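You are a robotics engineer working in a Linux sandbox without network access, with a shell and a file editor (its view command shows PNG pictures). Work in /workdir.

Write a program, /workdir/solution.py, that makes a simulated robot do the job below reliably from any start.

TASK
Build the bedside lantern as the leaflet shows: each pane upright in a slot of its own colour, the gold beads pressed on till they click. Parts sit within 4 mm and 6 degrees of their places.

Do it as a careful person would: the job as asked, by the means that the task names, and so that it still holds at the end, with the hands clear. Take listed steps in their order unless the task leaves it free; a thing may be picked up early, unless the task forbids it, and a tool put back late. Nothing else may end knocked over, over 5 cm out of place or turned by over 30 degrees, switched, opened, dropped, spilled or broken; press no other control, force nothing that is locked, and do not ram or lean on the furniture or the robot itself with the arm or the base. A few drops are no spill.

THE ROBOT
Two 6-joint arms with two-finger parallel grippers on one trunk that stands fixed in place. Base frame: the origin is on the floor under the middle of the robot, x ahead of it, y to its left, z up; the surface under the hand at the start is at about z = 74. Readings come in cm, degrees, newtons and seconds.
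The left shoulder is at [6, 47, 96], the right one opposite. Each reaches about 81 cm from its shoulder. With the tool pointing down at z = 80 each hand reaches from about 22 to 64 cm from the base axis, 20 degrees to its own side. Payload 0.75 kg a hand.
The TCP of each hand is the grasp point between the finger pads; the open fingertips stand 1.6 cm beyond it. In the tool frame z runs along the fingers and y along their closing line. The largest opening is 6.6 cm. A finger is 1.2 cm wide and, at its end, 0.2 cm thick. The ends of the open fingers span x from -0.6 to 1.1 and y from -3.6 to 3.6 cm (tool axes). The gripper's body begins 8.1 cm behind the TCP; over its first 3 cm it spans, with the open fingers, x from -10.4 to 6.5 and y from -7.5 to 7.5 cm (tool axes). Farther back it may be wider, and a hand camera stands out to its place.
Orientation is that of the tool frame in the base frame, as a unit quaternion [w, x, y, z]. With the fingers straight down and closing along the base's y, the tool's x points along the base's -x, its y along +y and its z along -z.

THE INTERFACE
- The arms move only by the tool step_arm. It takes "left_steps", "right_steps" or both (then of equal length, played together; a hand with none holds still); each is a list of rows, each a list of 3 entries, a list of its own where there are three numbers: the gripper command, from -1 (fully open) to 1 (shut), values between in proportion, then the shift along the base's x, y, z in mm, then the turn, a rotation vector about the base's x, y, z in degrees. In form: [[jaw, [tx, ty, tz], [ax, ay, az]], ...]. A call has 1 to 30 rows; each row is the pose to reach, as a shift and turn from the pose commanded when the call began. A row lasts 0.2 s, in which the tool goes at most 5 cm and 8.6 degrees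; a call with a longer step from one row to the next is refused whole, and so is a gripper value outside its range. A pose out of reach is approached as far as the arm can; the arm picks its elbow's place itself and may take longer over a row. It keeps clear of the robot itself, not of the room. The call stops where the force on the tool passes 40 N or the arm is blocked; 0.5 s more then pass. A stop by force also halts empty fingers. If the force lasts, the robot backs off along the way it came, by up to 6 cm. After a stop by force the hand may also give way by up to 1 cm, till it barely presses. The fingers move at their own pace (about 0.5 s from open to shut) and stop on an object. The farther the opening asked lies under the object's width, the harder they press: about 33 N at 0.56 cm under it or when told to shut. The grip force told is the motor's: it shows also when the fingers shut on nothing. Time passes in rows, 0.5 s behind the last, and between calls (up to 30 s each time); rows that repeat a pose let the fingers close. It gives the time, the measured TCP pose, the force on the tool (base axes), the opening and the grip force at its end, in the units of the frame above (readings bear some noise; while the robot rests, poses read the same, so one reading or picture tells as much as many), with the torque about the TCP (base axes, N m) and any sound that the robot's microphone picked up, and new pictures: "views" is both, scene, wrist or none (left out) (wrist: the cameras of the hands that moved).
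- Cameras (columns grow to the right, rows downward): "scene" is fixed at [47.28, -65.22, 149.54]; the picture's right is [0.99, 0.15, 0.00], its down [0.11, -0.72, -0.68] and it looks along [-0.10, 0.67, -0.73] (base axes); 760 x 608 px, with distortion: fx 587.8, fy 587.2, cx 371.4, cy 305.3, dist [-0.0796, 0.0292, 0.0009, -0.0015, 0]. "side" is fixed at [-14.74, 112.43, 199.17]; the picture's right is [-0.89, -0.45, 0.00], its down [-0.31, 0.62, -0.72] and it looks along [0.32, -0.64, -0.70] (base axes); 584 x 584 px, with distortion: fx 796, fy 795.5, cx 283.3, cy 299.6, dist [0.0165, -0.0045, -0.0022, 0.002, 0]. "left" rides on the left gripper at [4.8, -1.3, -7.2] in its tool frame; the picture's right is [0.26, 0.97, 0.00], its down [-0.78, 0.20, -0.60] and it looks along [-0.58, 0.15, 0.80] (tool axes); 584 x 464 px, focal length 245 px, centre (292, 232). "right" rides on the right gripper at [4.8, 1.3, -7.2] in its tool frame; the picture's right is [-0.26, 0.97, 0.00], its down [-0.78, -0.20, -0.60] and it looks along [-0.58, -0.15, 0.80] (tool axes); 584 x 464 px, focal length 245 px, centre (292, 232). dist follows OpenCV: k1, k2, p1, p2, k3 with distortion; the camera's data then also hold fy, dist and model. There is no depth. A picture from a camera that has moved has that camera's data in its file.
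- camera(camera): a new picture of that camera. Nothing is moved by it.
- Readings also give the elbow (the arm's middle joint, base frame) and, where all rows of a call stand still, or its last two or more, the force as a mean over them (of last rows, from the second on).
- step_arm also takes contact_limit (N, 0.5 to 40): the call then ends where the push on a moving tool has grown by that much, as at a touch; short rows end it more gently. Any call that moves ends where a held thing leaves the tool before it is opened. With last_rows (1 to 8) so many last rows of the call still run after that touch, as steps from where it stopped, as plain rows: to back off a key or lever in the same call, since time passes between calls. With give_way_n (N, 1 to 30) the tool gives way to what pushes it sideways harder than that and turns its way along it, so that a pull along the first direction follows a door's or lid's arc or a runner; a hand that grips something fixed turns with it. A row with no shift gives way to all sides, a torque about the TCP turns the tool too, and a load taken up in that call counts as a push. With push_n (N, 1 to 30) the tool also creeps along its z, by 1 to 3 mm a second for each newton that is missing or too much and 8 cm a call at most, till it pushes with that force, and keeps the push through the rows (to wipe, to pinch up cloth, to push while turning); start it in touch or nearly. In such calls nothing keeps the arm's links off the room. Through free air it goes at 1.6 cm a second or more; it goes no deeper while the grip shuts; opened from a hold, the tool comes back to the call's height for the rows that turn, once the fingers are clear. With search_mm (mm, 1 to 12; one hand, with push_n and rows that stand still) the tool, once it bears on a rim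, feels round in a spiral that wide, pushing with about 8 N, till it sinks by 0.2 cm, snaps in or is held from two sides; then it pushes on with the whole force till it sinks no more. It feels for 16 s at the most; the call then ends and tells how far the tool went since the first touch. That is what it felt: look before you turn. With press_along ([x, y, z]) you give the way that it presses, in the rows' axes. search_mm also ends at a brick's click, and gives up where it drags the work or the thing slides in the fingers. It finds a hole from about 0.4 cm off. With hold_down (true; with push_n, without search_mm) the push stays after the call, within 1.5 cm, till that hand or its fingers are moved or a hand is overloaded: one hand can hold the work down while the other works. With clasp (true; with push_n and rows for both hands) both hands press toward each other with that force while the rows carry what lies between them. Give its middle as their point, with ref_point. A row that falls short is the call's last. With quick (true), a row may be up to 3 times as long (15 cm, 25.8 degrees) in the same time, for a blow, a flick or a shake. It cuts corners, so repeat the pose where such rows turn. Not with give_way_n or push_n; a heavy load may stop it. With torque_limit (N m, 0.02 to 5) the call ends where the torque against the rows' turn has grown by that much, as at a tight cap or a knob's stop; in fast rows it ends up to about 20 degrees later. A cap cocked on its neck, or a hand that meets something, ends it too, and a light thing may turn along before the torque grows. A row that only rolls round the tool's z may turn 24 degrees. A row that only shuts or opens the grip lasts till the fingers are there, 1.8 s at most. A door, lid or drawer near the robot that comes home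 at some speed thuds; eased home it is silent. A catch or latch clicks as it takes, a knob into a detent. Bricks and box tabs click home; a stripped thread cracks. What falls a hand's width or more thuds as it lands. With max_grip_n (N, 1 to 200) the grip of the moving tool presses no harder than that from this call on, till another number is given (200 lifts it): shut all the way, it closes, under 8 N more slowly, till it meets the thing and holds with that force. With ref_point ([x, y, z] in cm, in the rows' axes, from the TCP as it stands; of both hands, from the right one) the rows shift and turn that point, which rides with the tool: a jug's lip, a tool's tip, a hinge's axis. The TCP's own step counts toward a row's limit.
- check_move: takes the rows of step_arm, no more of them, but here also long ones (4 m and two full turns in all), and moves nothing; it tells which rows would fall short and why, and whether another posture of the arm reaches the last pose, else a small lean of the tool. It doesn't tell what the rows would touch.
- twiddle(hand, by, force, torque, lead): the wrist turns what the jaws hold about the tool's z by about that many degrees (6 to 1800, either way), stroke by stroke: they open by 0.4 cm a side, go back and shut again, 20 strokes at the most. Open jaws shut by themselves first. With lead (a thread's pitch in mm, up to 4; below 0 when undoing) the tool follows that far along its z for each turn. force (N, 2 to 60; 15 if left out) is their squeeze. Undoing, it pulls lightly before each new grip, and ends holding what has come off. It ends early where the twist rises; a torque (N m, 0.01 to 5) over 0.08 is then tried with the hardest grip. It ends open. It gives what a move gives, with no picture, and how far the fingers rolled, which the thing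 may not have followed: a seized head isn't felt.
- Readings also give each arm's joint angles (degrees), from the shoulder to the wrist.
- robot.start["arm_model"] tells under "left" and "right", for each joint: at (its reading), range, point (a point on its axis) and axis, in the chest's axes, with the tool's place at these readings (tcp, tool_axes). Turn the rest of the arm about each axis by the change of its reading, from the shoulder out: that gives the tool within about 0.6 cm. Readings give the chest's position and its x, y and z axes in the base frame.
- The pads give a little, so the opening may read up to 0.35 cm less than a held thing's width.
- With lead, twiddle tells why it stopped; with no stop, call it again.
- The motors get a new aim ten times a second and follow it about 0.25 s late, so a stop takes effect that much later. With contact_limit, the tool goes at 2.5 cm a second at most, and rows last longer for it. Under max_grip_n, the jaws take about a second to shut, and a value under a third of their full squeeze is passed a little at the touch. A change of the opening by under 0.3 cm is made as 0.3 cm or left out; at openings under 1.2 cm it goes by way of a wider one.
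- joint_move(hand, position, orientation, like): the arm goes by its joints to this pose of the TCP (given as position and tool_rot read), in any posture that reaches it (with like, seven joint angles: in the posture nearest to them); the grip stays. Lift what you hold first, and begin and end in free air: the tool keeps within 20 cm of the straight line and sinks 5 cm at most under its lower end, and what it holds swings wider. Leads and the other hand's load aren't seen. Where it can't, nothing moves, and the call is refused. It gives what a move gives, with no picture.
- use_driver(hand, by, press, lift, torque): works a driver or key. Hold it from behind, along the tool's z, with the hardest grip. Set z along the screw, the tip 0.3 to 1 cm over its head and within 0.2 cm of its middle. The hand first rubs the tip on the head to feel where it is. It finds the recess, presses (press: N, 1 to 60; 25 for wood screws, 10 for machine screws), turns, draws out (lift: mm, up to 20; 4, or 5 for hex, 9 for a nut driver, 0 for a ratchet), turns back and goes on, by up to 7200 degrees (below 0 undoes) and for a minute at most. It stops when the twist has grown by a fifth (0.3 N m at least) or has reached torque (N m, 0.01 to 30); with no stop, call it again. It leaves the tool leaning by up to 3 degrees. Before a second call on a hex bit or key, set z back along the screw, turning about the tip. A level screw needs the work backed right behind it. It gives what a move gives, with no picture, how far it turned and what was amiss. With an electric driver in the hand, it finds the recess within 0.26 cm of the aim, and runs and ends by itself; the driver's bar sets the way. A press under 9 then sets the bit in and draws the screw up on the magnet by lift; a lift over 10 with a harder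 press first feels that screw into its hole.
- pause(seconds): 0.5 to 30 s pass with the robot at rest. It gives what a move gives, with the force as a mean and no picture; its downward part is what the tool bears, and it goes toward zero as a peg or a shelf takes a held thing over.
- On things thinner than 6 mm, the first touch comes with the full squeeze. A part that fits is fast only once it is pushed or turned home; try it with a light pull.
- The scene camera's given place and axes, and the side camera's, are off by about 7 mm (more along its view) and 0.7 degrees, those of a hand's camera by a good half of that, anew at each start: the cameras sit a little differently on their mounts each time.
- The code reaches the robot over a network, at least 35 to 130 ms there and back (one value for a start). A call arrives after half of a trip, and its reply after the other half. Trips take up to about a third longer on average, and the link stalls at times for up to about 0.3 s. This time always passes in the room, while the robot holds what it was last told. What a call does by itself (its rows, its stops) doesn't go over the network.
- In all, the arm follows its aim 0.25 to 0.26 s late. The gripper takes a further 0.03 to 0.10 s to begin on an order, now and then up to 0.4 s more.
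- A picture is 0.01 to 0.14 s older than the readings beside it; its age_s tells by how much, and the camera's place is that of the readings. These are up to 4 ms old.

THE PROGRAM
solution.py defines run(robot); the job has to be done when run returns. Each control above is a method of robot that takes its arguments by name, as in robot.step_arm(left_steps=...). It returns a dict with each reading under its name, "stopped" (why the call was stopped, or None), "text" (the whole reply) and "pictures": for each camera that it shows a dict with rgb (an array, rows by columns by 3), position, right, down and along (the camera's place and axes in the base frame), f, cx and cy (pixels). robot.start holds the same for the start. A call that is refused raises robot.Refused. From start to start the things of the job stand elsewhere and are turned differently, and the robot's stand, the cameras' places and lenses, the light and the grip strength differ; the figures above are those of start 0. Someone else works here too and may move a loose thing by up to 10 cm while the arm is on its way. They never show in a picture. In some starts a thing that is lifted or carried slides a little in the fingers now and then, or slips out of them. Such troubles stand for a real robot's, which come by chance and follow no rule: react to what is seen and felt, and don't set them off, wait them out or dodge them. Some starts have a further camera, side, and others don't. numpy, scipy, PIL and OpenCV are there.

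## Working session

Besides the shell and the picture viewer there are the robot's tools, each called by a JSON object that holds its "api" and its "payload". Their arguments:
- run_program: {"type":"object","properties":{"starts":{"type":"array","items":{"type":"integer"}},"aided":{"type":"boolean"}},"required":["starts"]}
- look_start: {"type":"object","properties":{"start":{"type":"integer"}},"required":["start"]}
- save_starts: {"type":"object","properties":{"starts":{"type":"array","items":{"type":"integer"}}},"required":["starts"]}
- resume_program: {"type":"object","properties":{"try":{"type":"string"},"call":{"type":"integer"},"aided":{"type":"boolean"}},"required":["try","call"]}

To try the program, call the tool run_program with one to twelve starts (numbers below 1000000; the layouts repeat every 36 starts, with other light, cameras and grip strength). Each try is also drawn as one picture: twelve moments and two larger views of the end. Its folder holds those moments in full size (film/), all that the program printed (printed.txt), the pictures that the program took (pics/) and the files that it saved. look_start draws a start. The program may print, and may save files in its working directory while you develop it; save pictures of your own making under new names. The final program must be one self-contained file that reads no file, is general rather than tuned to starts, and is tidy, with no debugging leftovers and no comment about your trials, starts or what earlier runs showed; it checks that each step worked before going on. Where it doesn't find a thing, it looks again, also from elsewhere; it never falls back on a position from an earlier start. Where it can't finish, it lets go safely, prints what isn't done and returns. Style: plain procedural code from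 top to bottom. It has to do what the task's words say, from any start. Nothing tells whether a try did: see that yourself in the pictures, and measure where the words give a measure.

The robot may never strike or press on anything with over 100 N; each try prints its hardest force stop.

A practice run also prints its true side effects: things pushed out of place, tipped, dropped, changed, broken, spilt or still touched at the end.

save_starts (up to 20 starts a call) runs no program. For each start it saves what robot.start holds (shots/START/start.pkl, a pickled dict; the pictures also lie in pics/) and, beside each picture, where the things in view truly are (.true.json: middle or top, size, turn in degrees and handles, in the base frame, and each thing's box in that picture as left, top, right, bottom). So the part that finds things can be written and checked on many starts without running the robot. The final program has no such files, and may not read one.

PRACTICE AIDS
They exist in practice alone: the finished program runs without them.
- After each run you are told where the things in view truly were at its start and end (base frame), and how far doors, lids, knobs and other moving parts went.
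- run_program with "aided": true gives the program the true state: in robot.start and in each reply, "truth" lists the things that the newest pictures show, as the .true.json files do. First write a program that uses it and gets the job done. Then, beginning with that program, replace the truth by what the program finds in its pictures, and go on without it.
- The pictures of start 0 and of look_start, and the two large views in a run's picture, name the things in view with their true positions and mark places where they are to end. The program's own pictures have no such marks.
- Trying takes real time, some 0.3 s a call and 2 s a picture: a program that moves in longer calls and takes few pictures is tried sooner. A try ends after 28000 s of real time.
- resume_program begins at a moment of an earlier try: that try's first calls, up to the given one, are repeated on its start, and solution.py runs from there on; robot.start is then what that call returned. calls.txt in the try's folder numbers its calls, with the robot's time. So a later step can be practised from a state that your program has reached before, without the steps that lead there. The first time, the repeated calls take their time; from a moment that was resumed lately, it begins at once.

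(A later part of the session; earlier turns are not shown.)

```bash
cd /workdir && cat src/j_skills.py src/k_job.py
```

```text
# ---------------------------------------------------------------- taking and placing

HOVER = 0.5
RELEASE = {"pane": 0.4, "bead": 0.6}  # lowering ends this high: a pane lands more squarely by itself, a bead has to be pressed
STIFFNESS = np.array([300.0, 490, 360, 230, 230, 230])  # N cm for each degree between a joint and its command


def clear_the_line(world, hand, line):
    """Parks the other hand if it stands in the way of these tool poses; returns the points that this arm sweeps."""
    swept, other = loaded_points(world, hand, joints_for(world, hand, line), WIDEST), OTHER[hand]
    if clearance(swept, loaded_points(world, other, world[other]["joints"])).min() < 3.7:
        park(world, other)
    return swept


def lose(world, name):
    """Notes that a thing is no longer in the hand or at its place."""
    set_frame(world, name, "board", relative(world, name, "board"), np.zeros(6), known=False, seat=None)
    for hand in HANDS:
        if world[hand]["holds"] == name:
            world[hand]["holds"] = None


def check_grip(world, hand):
    name, width = world[hand]["holds"], world[hand]["grip"]["width"]
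    if not max(width - 0.6, 0.15) < world[hand]["gap"] < width + 0.5:
        lose(world, name)
        raise RuntimeError(f"the {world['frames'][name]['kind']} is not in the fingers")


def grasp(world, hand, name, grip):
    """Comes down on a part and grips it; returns how far the hand must rise before it can travel."""
    kind, start = world["frames"][name]["kind"], placed(world, name)
    cost, rise = stances(world, height_maps(world, [name]), hand, kind, start, grip["tools"], grip["opening"])
    tool, rise = grip["tools"][cost.argmin()], max(rise[cost.argmin()], 5.0)
    line = shift(np.linspace(0, rise, 4)[:, None] * UP) @ start @ tool
    clear_the_line(world, hand, line)
    set_fingers(world, hand, grip["opening"])
    travel(world, hand, joints_for(world, hand, line[-1]))
    for height, leeway in ((4.0, 0.3), (0.0, 0.1)):
        glide(world, hand, shift(height * UP) @ placed(world, name) @ tool)
        allow_slip(world, name, leeway)
        fit = look(world, hand, [name]).get(name)
        if poor(fit) or name in missing(world):
            world["frames"][name]["known"] = False
            raise RuntimeError(f"the {kind} is not where it was")
        change = untwist(inverse(start) @ placed(world, name))
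        if np.linalg.norm(change[:3]) > 0.8 or np.linalg.norm(change[3:]) > 15:
            raise RuntimeError(f"the {kind} lies otherwise than it seemed")
    settle(world, hand, placed(world, name) @ tool, apply(inverse(tool), grip["point"]), 0.12)
    set_fingers(world, hand, 0)
    pads = placed(world, hand) @ shift(apply(inverse(tool), grip["point"]))
    ideal = placed(world, hand) @ inverse(tool)
    askew = untwist(inverse(pads) @ placed(world, name) @ inverse(ideal) @ pads) * (1, 0, 1, 0, 1, 0)
    held = inverse(placed(world, hand)) @ pads @ twist(askew) @ inverse(pads) @ ideal
    set_frame(world, name, hand, held, spread(0.04, 0.5), seat=None, fast=False, clicked=False)
    world[hand].update(holds=name, grip=grip, tried=[])
    check_grip(world, hand)
    return rise


def bind(world, hand, place):
    """Notes that the held part belongs in the place where it is, turned as it is."""
    name = world[hand]["holds"]
    yaw = heading((inverse(seat_pose(world, place)) @ placed(world, name))[:3, 0])
    world[hand].update(place=place, turn=turn("z", yaw - wrap(yaw, kind_of(world, name)["period"])))


def pull_out(world, hand, height):
    """Rights a part that is held in its seat, where it would wedge if it leant, and raises it slowly."""
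    glide(world, hand, tool_at(world, hand, 0.1), 0.3)
    glide(world, hand, tool_at(world, hand, height), 0.3)


def take(world, hand, name, grip):
    """Grips a part and lifts it clear, making sure that the plinth does not come up with it."""
    place = world["frames"][name]["seat"]
    rise = grasp(world, hand, name, grip)
    if place and place["depth"]:
        bind(world, hand, place)
        pull_out(world, hand, place["depth"] + 0.3)
        if place["parent"] == "plinth" and amiss(look(world, hand).get("plinth"), 40):
            glide(world, hand, tool_at(world, hand, 0.1), 0.3)
            let_go(world, hand, rise, [hand], False, 0.3)
            raise RuntimeError("the part sticks in the plinth")
        rise -= place["depth"] + 0.3
    glide(world, hand, shift(rise * UP) @ placed(world, hand))
    see_load(world, hand, 0.25)


def see_load(world, hand, slip):
    """Checks that the part is still held and measures how it sits in the fingers."""
    check_grip(world, hand)
    allow_slip(world, world[hand]["holds"], slip)
    look(world, hand)


def foot(world, hand):
    """The foot of the held part, in the hand's frame."""
    return relative(world, world[hand]["holds"], hand)[:3, 3]


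def tool_at(world, hand, height):
    """The tool's pose when the held part is this high over the place that it is bound for."""
    arm = world[hand]
    return shift(height * UP) @ seat_pose(world, arm["place"]) @ arm["turn"] @ relative(world, hand, arm["holds"])


def check_course(world, hand, planned):
    """Raises if the held part or its place has shifted so far that the way must be planned anew."""
    change = untwist(inverse(planned) @ tool_at(world, hand, 0))
    if "plinth" in lost(world) or np.linalg.norm(change[:3]) > 1.2 or np.linalg.norm(change[3:]) > 8:
        raise RuntimeError("the part or its place has shifted")


def post_watcher(world, hand, swept):
    """Takes the other hand's camera to where it sees the held part go into its seat, across the fingers' plane."""
    name, place = world[hand]["holds"], world[hand]["place"]
    hover = tool_at(world, hand, place["depth"] + HOVER)
    heights = place["depth"] + HOVER + np.linspace(0, 2 * middle_of(world, name)[2], 5)
    points = seat_pose(world, place)[:3, 3] + np.outer(heights, UP)
    wish = (heading(hover[:3, 1]) + np.array([0, 180]), 30, 17, 0)
    return go_and_see(world, OTHER[hand], points[1], wish, points, other_bodies(world, name) + [(GRIPPER_SHAPE, hover)], swept)


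def aim(world, hand, cameras, planned):
    """Brings the held part's foot over the mouth of its seat, looking and correcting by turns."""
    place = world[hand]["place"]
    height = place["depth"] + HOVER
    glide(world, hand, tool_at(world, hand, height))
    for _ in range(3):
        settle(world, hand, tool_at(world, hand, height), foot(world, hand), place["slack"])
        check_grip(world, hand)
        allow_slip(world, world[hand]["holds"], 0.02)
        for camera in cameras:
            look(world, camera)
        check_course(world, hand, planned)
        if settle(world, hand, tool_at(world, hand, height), foot(world, hand), place["slack"], 0) < 1.3 * place["slack"]:
            break


def lower(world, hand, end):
    """Lowers the part in steps until its foot is this high over its seat; returns whether it went that far."""
    depth, point = world[hand]["place"]["depth"], foot(world, hand)
    for height in np.linspace(max(depth - 0.1, end), end, int((depth - end) / 0.65) + 2):
        glide(world, hand, tool_at(world, hand, height), 0.4)
        miss = apply(placed(world, hand), point) - apply(tool_at(world, hand, height), point)
        DEBUG("lower", hand, height, miss)
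        if miss[2] > 0.38 and height + miss[2] > max(end, 0.2) + 0.1:
            return False
    return True


def press(world, hand):
    """Presses straight down, harder and harder, until a click is heard."""
    glide(world, hand, tool_at(world, hand, 0.1), 0.3)
    start, point, force = solve_joints(world[hand]["command"]), foot(world, hand), 0
    slopes = motion(world, hand)[:, world["frames"][hand + " joints"]["slot"]]
    lever = np.degrees(slopes[2] + np.radians(np.cross(slopes[3:].T, apply(placed(world, hand), point))[:, 2]))
    while not world["frames"][world[hand]["holds"]]["clicked"] and force < 30:
        force += 3
        play(world, hand, [start - force * lever / STIFFNESS] * 2)
        DEBUG("press", hand, force, apply(placed(world, hand), point) - apply(tool_at(world, hand, 0), point))
    play(world, hand, [start - 0.5 * force * lever / STIFFNESS, start])


def let_go(world, hand, rise, cameras, fast, plinth_slip=0.05):
    """Opens the fingers, takes the hand up, and checks that the part has stayed."""
    arm = world[hand]
    name, place = arm["holds"], arm["place"]
    set_fingers(world, hand, arm["grip"]["opening"])
    arm["holds"] = None
    set_frame(world, name, place["parent"], place["pose"] @ arm["turn"], spread((0.05, 0.08, 0.07), (1.0, 2.5, 0.5)),
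              seat=place, fast=fast, shunned=0)
    allow_slip(world, "plinth", plinth_slip)
    glide(world, hand, shift(max(rise - place["depth"], 4) * UP) @ placed(world, hand))
    fits = [look(world, camera, [name]).get(name) for camera in cameras]
    DEBUG("put", name, place)
    if not any(map(good, fits)) and any(map(poor, fits)):
        world["frames"][name]["known"] = False
        raise RuntimeError(f"the {world['frames'][name]['kind']} did not stay in its place")


def put(world, hand, place, final):
    """Carries the held part to a place, lowers it in under the eyes of both hands' cameras and lets go."""
    name = world[hand]["holds"]
    kind, depth = world["frames"][name]["kind"], place["depth"]
    cost, rise, turns = load_stances(world, height_maps(world), hand, place)
    world[hand].update(place=place, turn=turns[cost.argmin()])
    rise, entry = rise[cost.argmin()], seat_entry(world, place)
    line = shift(np.linspace(0, 1, 4)[:, None] * (entry + rise * UP)) @ tool_at(world, hand, 0)
    swept = clear_the_line(world, hand, line)
    travel(world, hand, joints_for(world, hand, line[-1]))
    cameras = [hand, OTHER[hand]] if depth and post_watcher(world, hand, swept) else [hand]
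    allow_slip(world, "plinth", 0.1)
    see_load(world, hand, 0.25)
    look(world, cameras[-1])
    check_course(world, hand, line[0])
    glide(world, hand, shift(0.4 * entry) @ tool_at(world, hand, depth + HOVER + 0.8))
    for _ in range(4):
        aim(world, hand, cameras, line[0])
        if lower(world, hand, RELEASE.get(kind.split()[-1], -0.1) if depth else -0.1):
            if kind == "bead" and final:
                press(world, hand)
            return let_go(world, hand, rise, cameras, final)
        print(f"The {kind} met the rim; aiming again.")
        allow_slip(world, name, 0.15)
        allow_slip(world, "plinth", 0.05)
    glide(world, hand, shift(entry) @ tool_at(world, hand, rise))
    world["frames"][name]["evidence"] = 0
    raise RuntimeError(f"the {kind} does not go in")


def mend(world, hand, name, grip):
    """Takes hold of a part in its seat, and presses it again if it is a bead or lets it down upright if it is a pane."""
    frame = world["frames"][name]
    place = frame["seat"]
    rise = grasp(world, hand, name, grip)
    bind(world, hand, place)
    try:
        if frame["kind"] == "bead":
            press(world, hand)
        else:
            pull_out(world, hand, RELEASE["pane"])
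            settle(world, hand, tool_at(world, hand, RELEASE["pane"]), np.zeros(3), 0.12)
    finally:
        let_go(world, hand, rise, [hand], True)


def drag_plinth(world, hand, grip, by):
    """Slides the plinth over the board, holding it by a socket."""
    rise = grasp(world, hand, "plinth", grip)
    try:
        glide(world, hand, shift(by) @ placed(world, hand), 0.4)
    finally:
        world[hand].update(place=seat("board", relative(world, "plinth", "board")), turn=np.eye(4))
        let_go(world, hand, rise, [hand], False, 0.4)


# ---------------------------------------------------------------- the job

STEPS = [[("candle", RING)], [(colour + " pane", slot) for colour, slot in zip(SIDE_COLOURS, SLOTS)],
         [("post", socket) for socket in SOCKETS], [("roof", TOP)], [("bead", pin) for pin in PINS]]


def is_done(world, kind, place):
    frame = world["frames"].get(occupant(world, place), {})
    return frame.get("kind") == kind and frame["fast"]


def open_tasks(world):
    """What is left of the first incomplete step."""
    return next(filter(None, ([task for task in step if not is_done(world, *task)] for step in STEPS)), [])


def loose_parts(world, kind):
    finished = [occupant(world, place) for step in STEPS for part, place in step if is_done(world, part, place)]
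    return [name for name in things(world, kind) if name not in finished]


def start_costs(world, maps, name):
    """The costs of the grips on a part where it is, with what has been learnt from failed tries."""
    frame = world["frames"][name]
    return grip_costs(world, maps, frame["kind"], placed(world, name)) + frame["shunned"]


def ordered(world, tasks):
    """The tasks in an order in which no part blocks the way to a later one, found by taking the finished step apart."""
    parts = {kind: loose_parts(world, kind) for kind, _ in tasks}
    starts = {kind: np.min([start_costs(world, height_maps(world, [name]), name) for name in names], axis=0)
              for kind, names in parts.items() if names}
    earlier, later = [task for task in tasks if task[0] in starts], []

    def cost(k):
        kind, place = earlier[k]
        built = [(KINDS[part]["shape"], seat_pose(world, other)) for part, other in earlier if other is not place]
        maps = height_maps(world, sum(parts.values(), []), built)
        spares = [other for _, other in later if kind != "bead"]
        return next_leg(world, maps, kind, starts[kind], seat_costs(world, maps, kind, place), spares)[0]

    while earlier:
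        later.insert(0, earlier.pop(min(range(len(earlier)), key=cost)))
    return later


def best_leg(world, kind, place):
    """The first leg of the cheapest way for any loose part of the kind: (cost, hand, grip, spare place, part)."""
    legs = [(np.inf, None, None, None, None)]
    for detours in (False, True):
        for name in loose_parts(world, kind) if legs[0][0] > 4 else []:
            if occupant(world, place) not in (None, name):
                continue
            maps = height_maps(world, [name])
            start, finish = start_costs(world, maps, name), seat_costs(world, maps, kind, place)
            legs.append((*next_leg(world, maps, kind, start, finish, spare_places(world, maps, kind) * detours), name))
        legs.sort(key=lambda leg: leg[0])
    return legs[0]


def rescue_leg(world):
    """A leg that takes away a bead which the finished lantern would shield from the hands, if there is one."""
    lantern = [(LANTERN, placed(world, "plinth"))]
    taller = [name for name in things(world) if name != "board" and not name.startswith("bead")]
    for name in loose_parts(world, "bead") if occupant(world, TOP) is None else []:
        later = grip_costs(world, height_maps(world, taller + [name], lantern), "bead", placed(world, name))
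        if later.min() > 2.5:
            maps, bare = height_maps(world, [name], lantern), height_maps(world, taller)
            start = start_costs(world, height_maps(world, [name]), name)
            finish = np.min([seat_costs(world, bare, "bead", pin) for pin in PINS], axis=0)
            leg = next_leg(world, maps, "bead", start, finish, spare_places(world, maps, "bead"), direct=False)
            DEBUG("rescue", name, later.min(), start.min(), leg[0])
            if start.min() < later.min() - 1 and np.isfinite(leg[0]):
                return *leg, name
    return None


def is_flawed(world, name):
    """Whether a part that was put in for good is a pane that leans or a bead that has not clicked."""
    frame = world["frames"][name]
    lean = angle_between(placed(world, name)[:3, 2], placed(world, "plinth")[:3, 2])
    return frame["fast"] and (not frame["clicked"] if frame["kind"] == "bead" else "pane" in frame["kind"] and lean > 3.2)


def mend_a_part(world):
    """Mends a flawed part if there is one within reach; returns whether there was."""
    for name in things(world):
        frame = world["frames"][name]
        if is_flawed(world, name) and frame["mendings"] < 3:
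            costs = start_costs(world, height_maps(world, [name]), name)
            cost, hand, grip, _ = next_leg(world, None, frame["kind"], costs, costs, [])
            if cost < 12:
                DEBUG("plan", name, cost, hand, grip, frame["seat"])
                frame["mendings"] += 1
                mend(world, hand, name, grip)
                return True
    return False


def worst_pin(world, plinth):
    """The cost of the pin that will be hardest to reach if the plinth stands like this."""
    maps = height_maps(world, things(world), [(KINDS["roof"]["shape"], plinth @ TOP["pose"])])
    return max(grip_costs(world, maps, "bead", plinth @ pin["pose"]).min() for pin in PINS)


def draw_plinth_nearer(world):
    """Slides the still bare plinth by up to 3.5 cm if otherwise a pin would be out of reach; returns whether it did."""
    plinth = placed(world, "plinth")
    if len(riders(world, "plinth")) > 1 or np.linalg.norm(world["judged"] - plinth[:3, 3]) < 2:
        return False
    options, maps = [(worst_pin(world, plinth), np.zeros(3))], height_maps(world, riders(world, "plinth"))
    rim = apply(plinth, skin(lathe([(9.75, 0.3), (9.75, 0.4)], 6), 0.5))
    for by in apply(turn("z", np.arange(120, 241, 20)), [(2, 0, 0), (3.5, 0, 0)]).reshape(-1, 3) if options[0][0] > 3 else []:
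        swept = rim + np.linspace(0.3, 1.1, 5)[:, None, None] * by
        is_beyond = np.max(apply(inverse(plinth), swept) @ SIDES[:, :3, 0].T, axis=-1) > 9
        if intrusion(maps, FINGERTIP, swept[is_beyond]).max() < 0:
            options.append((worst_pin(world, shift(by) @ plinth) + 1, by))
    by = min(options, key=lambda option: option[0])[1]
    world["judged"] = plinth[:3, 3] + by
    if not by.any():
        return False
    off_line = [angle_between(plinth[:3, :3] @ (grip["point"] * (1, 1, 0)), by) for grip in GRIPS["plinth"]]
    costs = start_costs(world, height_maps(world), "plinth") + np.square(off_line) / 35 ** 2
    cost, hand, grip, _ = next_leg(world, maps, "plinth", costs, costs, [])
    DEBUG("drag", [option[0] for option in options], by, cost)
    if np.isfinite(cost):
        drag_plinth(world, hand, grip, by)
    return True


def unload(world, hand):
    """Puts the held part where it is bound for or, if its grip does not allow that, in a spare place."""
    arm, maps = world[hand], height_maps(world)
    kind = world["frames"][arm["holds"]]["kind"]

    def cost(place):
        return load_stances(world, maps, hand, place)[0].min() + place["toll"]

    for place, final in [arm["goal"]] + [(place, False) for place in sorted(spare_places(world, maps, kind), key=cost)]:
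        failures = sum(np.allclose(place["pose"], T) for T in arm["tried"])
        if failures < 3 and occupant(world, place) is None and np.isfinite(cost(place)):
            arm["tried"].append(place["pose"])
            return put(world, hand, place, final)
    raise RuntimeError(f"there is nowhere to put the {kind}")


def shun(world, hand, name, grip):
    """Makes a grip dearer for the next plan, and like grips a little, in case it fails."""
    frame = world["frames"][name]
    same = np.array([other is grip for other in GRIPS[frame["kind"]]])
    frame["shunned"] = frame["shunned"] + np.outer(np.array(HANDS) == hand, 0.5 + same)


def advance(world):
    """Moves one part by one leg of its way; returns whether there was a way."""
    for name in things(world, "pane"):
        add_doubt(world, name, spread(0, (0, 1.0, 0)) * (world["frames"][name]["seat"] is not None))
    look(world, "scene")
    search(world)
    for hand in HANDS:
        if world[hand]["holds"]:
            unload(world, hand)
            return True
    inspect_beads(world)
    search(world)
    if draw_plinth_nearer(world) or mend_a_part(world):
        return True
    leg, tasks = rescue_leg(world), open_tasks(world)
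    if {id(place) for _, place in tasks} != {id(place) for kind, place in world["order"] if not is_done(world, kind, place)}:
        world["order"] = ordered(world, tasks)
    for kind, place in world["order"] if leg is None else []:
        if not is_done(world, kind, place):
            leg = best_leg(world, kind, place)
            if np.isfinite(leg[0]):
                break
    if leg is None or not np.isfinite(leg[0]):
        return False
    cost, hand, grip, spare, name = leg
    world[hand]["goal"] = (spare, False) if spare else (place, True)
    DEBUG("plan", name, cost, hand, grip, world[hand]["goal"][0])
    shun(world, hand, name, grip)
    take(world, hand, name, grip)
    unload(world, hand)
    return True


def back_off(world):
    """After trouble: notes what has left the fingers and takes the hands straight up until they are clear."""
    for hand in HANDS:
        if world[hand]["holds"] and world[hand]["gap"] < max(world[hand]["grip"]["width"] - 0.6, 0.15):
            lose(world, world[hand]["holds"])
        if world[hand]["holds"] is None and world[hand]["jaw"] == 1:
            set_fingers(world, hand, world[hand]["grip"]["opening"])
        depth = intrusion(height_maps(world), TRAVEL, loaded_points(world, hand, world[hand]["joints"])).max()
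        if depth > 0.3:
            glide(world, hand, shift(min(depth + 0.5, 6) * UP) @ placed(world, hand))


def abandon(world, hand):
    """Gets rid of a load at the end: in a spare place if it can, else on whatever is under it."""
    name = world[hand]["holds"]
    world[hand]["tried"] = [world[hand]["goal"][0]["pose"]] * 3
    attempt(world, unload, hand)
    if world[hand]["holds"]:
        depth = intrusion(height_maps(world), BARE, loaded_points(world, hand, world[hand]["joints"])).max()
        attempt(world, glide, hand, shift(min(depth + 0.2, 0) * UP) @ placed(world, hand))
        set_fingers(world, hand, world[hand]["grip"]["opening"])
        lose(world, name)
        back_off(world)


def attempt(world, action, *arguments):
    """Runs an action and returns its result; after trouble, reports it and returns None."""
    try:
        return action(world, *arguments)
    except (RuntimeError, ValueError, world["robot"].Refused) as trouble:
        print(f"Trouble: {trouble}.")
        return None


def build(world):
    """Goes on leg by leg, and after trouble afresh from what is seen, until nothing more can be done."""
    troubles = 0
    for _ in range(90):
        DEBUG("step", *(open_tasks(world) or [("check", None)])[0])
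        moved = attempt(world, advance)
        if moved is None:
            troubles += 1
            attempt(world, back_off)
        if moved is False or troubles > 20:
            break
    for hand in HANDS:
        if world[hand]["holds"]:
            attempt(world, abandon, hand)
        attempt(world, park, hand)


def run(robot):
    world = new_world(robot)
    DEBUG("world", world)
    if attempt(world, find_board):
        attempt(world, survey)
        build(world)
    left_over = [kind for step in STEPS for kind, place in step
                 if not is_done(world, kind, place) or is_flawed(world, occupant(world, place))]
    print("Not done: " + ", ".join(left_over) + "." if left_over else "The lantern is built.")
    DEBUG("end")
```

```bash
cd /workdir && cat src/g_look.py
```

```text
# ---------------------------------------------------------------- matching the model to a picture

GOOD_FIT = 0.33
SURE = 1.5  # the evidence from which it is taken as known which end of a bead has the hole


def samples(world, view, wanted, spacing, most):
    """Edge samples of the wanted things, with how they move in the picture for each of the estimated errors."""
    names, bodies = scenery(world)
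    camera = placed(world, view["camera"])
    s = edge_samples(view, camera, bodies, [names.index(name) for name in wanted], spacing, most)
    if s is None:
        return None
    p = apply(inverse(camera), s["point"])
    pull = view["f"] / p[:, 2, None, None] * (camera[:3, :2].T - (p[:, :2] / p[:, 2:])[..., None] * camera[:3, 2])
    pull = np.concatenate([pull, np.radians(np.cross(s["point"][:, None], pull))], axis=2)
    s["slope"], own = np.zeros((len(p), 2, len(world["error"]))), motion(world, view["camera"])
    for b in np.unique(s["body"]):
        s["slope"][s["body"] == b] = pull[s["body"] == b] @ (motion(world, names[b]) - own)
    s["across"], s["name"] = np.einsum("ni,nij->nj", s["normal"], s["slope"]), np.array(names)[s["body"]]
    return s


def sweep(world, view, wanted):
    """Tries many errors within the model's doubt and keeps those that suit the picture best; returns their score."""
    s = samples(world, view, wanted, 4.0, max(120 // len(wanted), 60))
    if s is None:
        return 0.0
    s = {key: v[::1 + len(v) // 200] for key, v in s.items()}
    variance, shapes = np.linalg.eigh(s["across"] @ world["cov"] @ s["across"].T)
    variance, shapes = np.maximum(variance[-7:], 1e-6), shapes[:, -7:]
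    modes, sizes = world["cov"] @ s["across"].T @ shapes / np.sqrt(variance), np.sqrt(variance / len(shapes))
    moves = (s["slope"] @ modes).reshape(-1, len(sizes)).T
    width = float(np.clip(np.round(sizes[-1] / 4), 1.5, 5))
    count = int(np.clip(4 * np.prod(np.maximum(2.5 * sizes / width, 1)), 60, 4000))
    tries = np.vstack([0 * sizes, 1.3 * world["random"].normal(size=(count, len(sizes))) * (sizes > 0.3 * width)])
    for width in (width, max(0.7 * width, 1.5), max(0.45 * width, 1.5), 1.5):
        pixels = s["pixel"] + (tries @ moves).reshape(len(tries), -1, 2)
        scores = edge_scores(view, s, pixels, s["normal"], width) * np.exp(-0.008 * np.sum(tries ** 2, axis=1))
        best = tries[np.argsort(-scores)[:6]]
        steps = world["random"].normal(size=(30, *best.shape)) * np.minimum(0.55 * width / sizes, 0.5)
        tries = np.vstack([best, *(best + steps)])
    world["error"] += modes @ best[0]
    return scores.max()


def absorb(world, view, wanted):
    """Corrects the model by the edges of the wanted things. Returns for each (how well it fits, its count of samples)."""
    prior, cov, fits = world["error"].copy(), world["cov"], {}
    if wanted:
        sweep(world, view, wanted)
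    for reach, widths in ((5, (2.5, 2.5, 2, 1.5, 1.2)), (3, (1.2, 1, 0.9, 0.8))):
        s = samples(world, view, wanted, 3.0, 300)
        if s is None:
            world["error"] = prior
            return fits
        J, start = s["across"], world["error"].copy()
        offsets, likely = edge_candidates(view, s, reach)
        doubt, counts = np.sqrt(np.sum(J @ cov * J, axis=1) + 0.8 ** 2), np.bincount(s["body"])[s["body"]]
        for width in widths:
            width = np.minimum(width, doubt)
            near = likely * np.exp(-0.5 * ((offsets - (J @ (world["error"] - start))[:, None]) / width[:, None]) ** 2)
            total = near.sum(1)
            match, target = total / (total + 0.2), np.sum(near * offsets, axis=1) / (total + 1e-9)
            weighted = J.T * (match / width ** 2 / (1 + counts / 40))
            after = np.linalg.solve(np.eye(len(cov)) + cov @ (weighted @ J), cov)
            world["error"] = prior + after @ (weighted @ (target + J @ (start - prior)))
        fits.update({name: (match[s["name"] == name].mean(), np.sum(s["name"] == name)) for name in map(str, set(s["name"]))})
        wanted = [name for name in wanted if name in fits and fits[name][0] > GOOD_FIT and fits[name][1] >= 8]
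    if wanted:
        world["cov"] = (after + after.T) / 2
    else:
        world["error"] = prior
    return fits


def hunt(world, view, name, parent, guesses, doubt, along=()):
    """Puts a thing at the best of several guessed poses, each tried with some leeway; returns the score."""
    def put_at(T, leeway):
        set_frame(world, name, parent, T, np.zeros(6), known=True)
        add_doubt(world, name, leeway, placed(world, parent) @ shift(apply(T, middle_of(world, name))))

    error, results = world["error"].copy(), []
    for T in guesses:
        put_at(T, doubt)
        results.append((sweep(world, view, [name, *along]), relative(world, name, parent)))
        world["error"] = error.copy()
    score, T = max(results, key=lambda result: result[0])
    put_at(T, np.minimum(doubt, spread(1.0, 8.0)))
    return score


def allow_slip(world, name, amount):
    """Allows for a thing having slid by about this much: in the fingers, in its seat or on the board."""
    parent = world["frames"][name]["parent"]
    if parent in HANDS:
        add_doubt(world, name, amount * spread((1, 0.06, 1), (0.9, 14, 0.9)), placed(world, parent) @ shift(0.3, 0, 1.0))
    elif parent == "plinth":
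        add_doubt(world, name, amount * spread((0.3, 0.3, 0.2), 5))
    else:
        add_doubt(world, name, amount * spread((1, 1, 0.05), (0.5, 0.5, 8)), shift(centre(world, name)))


def poor(fit):
    return fit is not None and fit[0] < GOOD_FIT and fit[1] >= 14


def good(fit):
    return fit is not None and fit[0] > 0.42 and fit[1] >= 12


def amiss(fit, least):
    """Whether a fit is hardly better than chance although at least so many samples are in view."""
    return fit is not None and fit[0] < 0.2 and fit[1] >= least


def joint_fit(fits, names):
    """The fit of several things taken together."""
    shares, counts = np.reshape([fits[name] for name in names if name in fits], (-1, 2)).T
    return shares @ counts / max(counts.sum(), 1), counts.sum()


def study(world, view, unsure=()):
    """Matches first the things that have lain still, which fixes the camera, then each thing that may have moved."""
    alone = [name for name in things(world) if name in unsure or world["frames"][name]["parent"] in HANDS]
    still, before = [name for name in things(world) if name not in alone], remember(world)
    fits = absorb(world, view, still)
    if poor(fits.get("board")):
        first = remember(world)
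        restore(world, before)
        add_doubt(world, "board", spread((0.3, 0.3, 0.05), (0.1, 0.1, 0.8)))
        add_doubt(world, world["frames"][view["camera"]]["parent"] or "board", spread(0.15, 0.4))
        again = absorb(world, view, still)
        if good(again.get("board")) and joint_fit(again, still)[0] > joint_fit(fits, still)[0] + 0.1:
            fits = again
        else:
            restore(world, first)
    for name in alone:
        fits.update(absorb(world, view, [name]))
    for name, fit in fits.items():
        frame = world["frames"][name]
        if frame["kind"] == "bead" and frame["parent"] != "plinth" and (frame["evidence"] < 2 * SURE or not good(fit) or name in alone):
            fits[name] = fit = weigh_ends(world, view, name) or fit
        if poor(fit) and name != "board" and (name in alone or fit[1] >= 40):
            before = remember(world)
            allow_slip(world, name, 0.8 if name in alone else 0.4)
            fit = absorb(world, view, [name]).get(name)
            if good(fit):
                fits[name] = fit
            else:
                restore(world, before)
    return fits


def weigh_ends(world, view, name):
    """Tests for the hole in the end of a bead that faces the camera. If the model has the bead the wrong way round by
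    all the evidence so far, turns it and returns its new fit."""
    frame, before, doubt = world["frames"][name], remember(world), spread(0.12, (6, 6, 0))
    facing = unit(middle_of(world, name) - relative(world, view["camera"], name)[:3, 3])[2]
    if abs(facing) < 0.45:
        return None
    T = relative(world, name, frame["parent"])
    turned = T @ shift(0, 0, BEAD_LENGTH) @ turn("x", 180)
    set_frame(world, name, frame["parent"], T if facing > 0 else turned, doubt)
    absorb(world, view, [name])
    s = samples(world, view, [name], 2.0, 300)
    restore(world, before)
    if s is None or np.sum(s["part"] == 1) < 10 or np.sum(s["part"] == 0) < 10:
        return None
    offsets, likely = edge_candidates(view, s, 3)
    match = 1 - 0.2 / (0.2 + np.sum(likely * np.exp(-0.5 * (offsets / 0.8) ** 2), axis=1))
    outline, rim = match[s["part"] == 0], match[s["part"] == 1]
    vote = np.clip(rim.mean() - 0.15, -0.15, 0.3) * min(len(rim), 30) * (facing - 0.3 * np.sign(facing))
    evidence = min(frame["evidence"], 2 * SURE) + vote * (outline.mean() > 0.35)
    DEBUG("ends", name, view["camera"], (facing, rim.mean(), len(rim), outline.mean()), evidence)
    frame["evidence"] = abs(evidence)
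    if evidence >= 0:
        return None
    set_frame(world, name, frame["parent"], turned, doubt)
    return absorb(world, view, [name]).get(name)


# ---------------------------------------------------------------- finding things

def open_ground(world, view):
    """The picture's colours without their cast, and how far each is from the bare board or table expected there."""
    camera, (names, bodies) = placed(world, view["camera"]), scenery(world)
    pixels = np.stack(np.meshgrid(*(np.arange(1.5, size, 4) for size in view["size"])), axis=-1)
    _, which, part, _ = cast(bodies, camera[:3, 3], rays_through(view, camera, pixels.reshape(-1, 2)))
    ground = np.where(which == names.index("board"), part, -1).reshape(pixels.shape[:2])
    wood = look_up(view["tint"], pixels)[ground == 0]
    colours = view["tint"] - (np.median(wood, axis=0) - tint(WOOD) if len(wood) > 50 else 0)
    ground = cv2.resize(ground.astype(np.float32), tuple(map(int, view["size"])), interpolation=cv2.INTER_NEAREST)
    unlike = np.where(ground == 1, colour_distance(colours, CLOTH), colour_distance(colours, WOOD))
    return colours, unlike * (cv2.erode(ground, np.ones((5, 5))) >= 0)


def colour_distance(colours, rgb):
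    return np.min([np.linalg.norm(colours - tint(shade * np.array(rgb)), axis=-1) for shade in (1.2, 0.9, 0.65, 0.45)], axis=0)


def colour_spots(world, view, ground, kind):
    """The rays, in the board's frame, to patches of the kind's colour that the model does not explain; largest first."""
    colours, unlike = ground
    mask = (colour_distance(colours, KINDS[kind]["colour"]) < np.minimum(0.8 * unlike - 0.03, 0.35)).astype(np.uint8)
    _, _, stats, centres = cv2.connectedComponentsWithStats(cv2.morphologyEx(mask, cv2.MORPH_CLOSE, np.ones((3, 3))))
    camera = relative(world, view["camera"], "board")
    rays, eye = rays_through(view, camera, centres[1:]), camera[:3, 3]
    distance = (eye[2] - 1.0) / np.maximum(-rays[:, 2], 0.01)
    spots, area = eye + rays * distance[:, None], stats[1:, cv2.CC_STAT_AREA] * (distance / view["f"]) ** 2
    outline = np.prod(np.sort(np.ptp(KINDS[kind]["shape"]["points"], axis=0))[1:])
    fair = (area > 0.12 * outline) & (area < 2.5 * outline) & (distance < 0.2 * view["f"])
    fair &= (np.abs(spots[:, 0] + 4) < 22) & (np.abs(spots[:, 1]) < 56)
    return [(eye, rays[k]) for k in np.argsort(-area) if fair[k]]


def ground_height(x, y):
    """Height of the board or table at a place in the board's frame."""
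    return 0.0 if BOARD_X[0] < x < BOARD_X[1] and BOARD_Y[0] < y < BOARD_Y[1] else -BOARD_THICKNESS


def resting_guesses(world, name, eye, ray):
    """Poses in the board's frame in which the thing could rest with its middle on the ray."""
    kind, guesses = kind_of(world, name), []
    for rest in kind["rests"]:
        height = apply(rest, middle_of(world, name))[2]
        x, y, _ = eye + ray * (height - eye[2]) / ray[2]
        x, y, z = eye + ray * (height + ground_height(x, y) - eye[2]) / ray[2]
        yaws = np.arange(0, kind["period"], 20) if rest[2, 2] > 0.5 else np.arange(0, 360, 30)
        guesses += list(shift(x, y, z - height) @ turn("z", yaws) @ rest)
    return guesses


def confirm(world, view, name, parent, guesses, doubt):
    """Accepts the best of the guessed poses for a missing thing if the picture bears it out; returns whether it does."""
    before = remember(world)
    score = hunt(world, view, name, parent, guesses, doubt)
    fit, count = absorb(world, view, [name]).get(name, (0, 0))
    middles = np.array([centre(world, other) for other in things(world, world["frames"][name]["kind"])])
    twins = np.linalg.norm(middles - centre(world, name), axis=1) < 1.5
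    DEBUG(name, view["camera"], score, fit, count, centre(world, name))
    if count >= 14 and (score + fit) / 2 > 0.36 + 1.2 / np.sqrt(count) and twins.sum() == 1:
        world["frames"][name].update(sightings=0, misses=0)
        return True
    restore(world, before)
    return False


def discover(world, view):
    """Looks in a studied picture for the things whose place is not known: in their last seats, then by their colours."""
    for name in missing(world):
        frame = world["frames"][name]
        if frame["seat"] is not None and occupant(world, frame["seat"]) is None:
            confirm(world, view, name, frame["parent"], [frame["pose"]], spread(0.1, (2, 3, 1)))
    ground = None
    for kind in dict.fromkeys(world["frames"][name]["kind"] for name in missing(world)):
        if kind == "bead" and missing(world, "plinth") + missing(world, "roof"):
            continue
        ground = ground or open_ground(world, view)
        leeway = 0.3 + 0.12 * np.ptp(KINDS[kind]["shape"]["points"], axis=0).max()
        for eye, ray in colour_spots(world, view, ground, kind)[:8]:
            for name in missing(world, kind)[:1]:
                guesses = resting_guesses(world, name, eye, ray)
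                if confirm(world, view, name, "board", guesses, spread((leeway, leeway, 0.03), (0.3, 0.3, 10))):
                    world["frames"][name].update(seat=None, evidence=0, inspections=0, shunned=0)
                    ground = open_ground(world, view)


def find_base(world, view, base):
    """Looks for the board or the plinth, with all that stands on it, round the place where it was."""
    before, parent, along = remember(world), world["frames"][base]["parent"], riders(world, base)
    guesses = [shift(x, y) @ relative(world, base, parent) for x in range(-9, 10, 3) for y in range(-9, 10, 3)]
    hunt(world, view, base, parent, guesses, spread((1.3, 1.3, 0.03), (0.3, 0.3, 12 if parent else 5)), along)
    T, doubt = relative(world, base, parent), spread((0.3, 0.3, 0.03), (0.3, 0.3, 3))
    score = hunt(world, view, base, parent, [T], doubt, along)
    unturned = remember(world)
    if parent and hunt(world, view, base, parent, T @ turn("z", [-60, 60]), doubt, along) < 1.15 * score:
        restore(world, unturned)
    fits = absorb(world, view, [base, *along])
    DEBUG(base, view["camera"], score, *fits.get(base, (0, 0)), placed(world, base)[:3, 3])
    if not good(fits.get(base)) or fits[base][1] < 60:
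        restore(world, before)
        return False
    print(f"The {base} has moved.")
    world["order"] = []
    return True


def lay_out(world, view):
    """Enters the kit in the model and finds the board by the posts and panes that stand on it."""
    set_frame(world, "board", None, np.eye(4), np.zeros(6), kind="board", known=True)
    for k in range(6):
        set_frame(world, f"post {k}", "board", POST_STANDS[k], spread((0.04, 0.04, 0.02), (0.3, 0.3, 0)),
                  kind="post", known=True, seat=STANDS["post"][k])
        set_frame(world, f"pane {k}", "board", PANE_STANDS[k], spread((0.04, 0.1, 0.02), (0.2, 2.5, 0.5)),
                  kind=STAND_COLOURS[k] + " pane", known=True, seat=STANDS["pane"][k])
    for name in ["plinth", "roof", "candle"] + [f"bead {k}" for k in range(6)]:
        set_frame(world, name, "board", np.eye(4), np.zeros(6), kind=name.split()[0], known=False)
    guesses = [shift(x, y, TABLE_HEIGHT + BOARD_THICKNESS) for x in range(38, 71, 8) for y in range(-20, 29, 8)]
    return hunt(world, view, "board", None, guesses, spread((3, 3, 0.2), (0.1, 0.1, 2.5)), riders(world, "board"))
```

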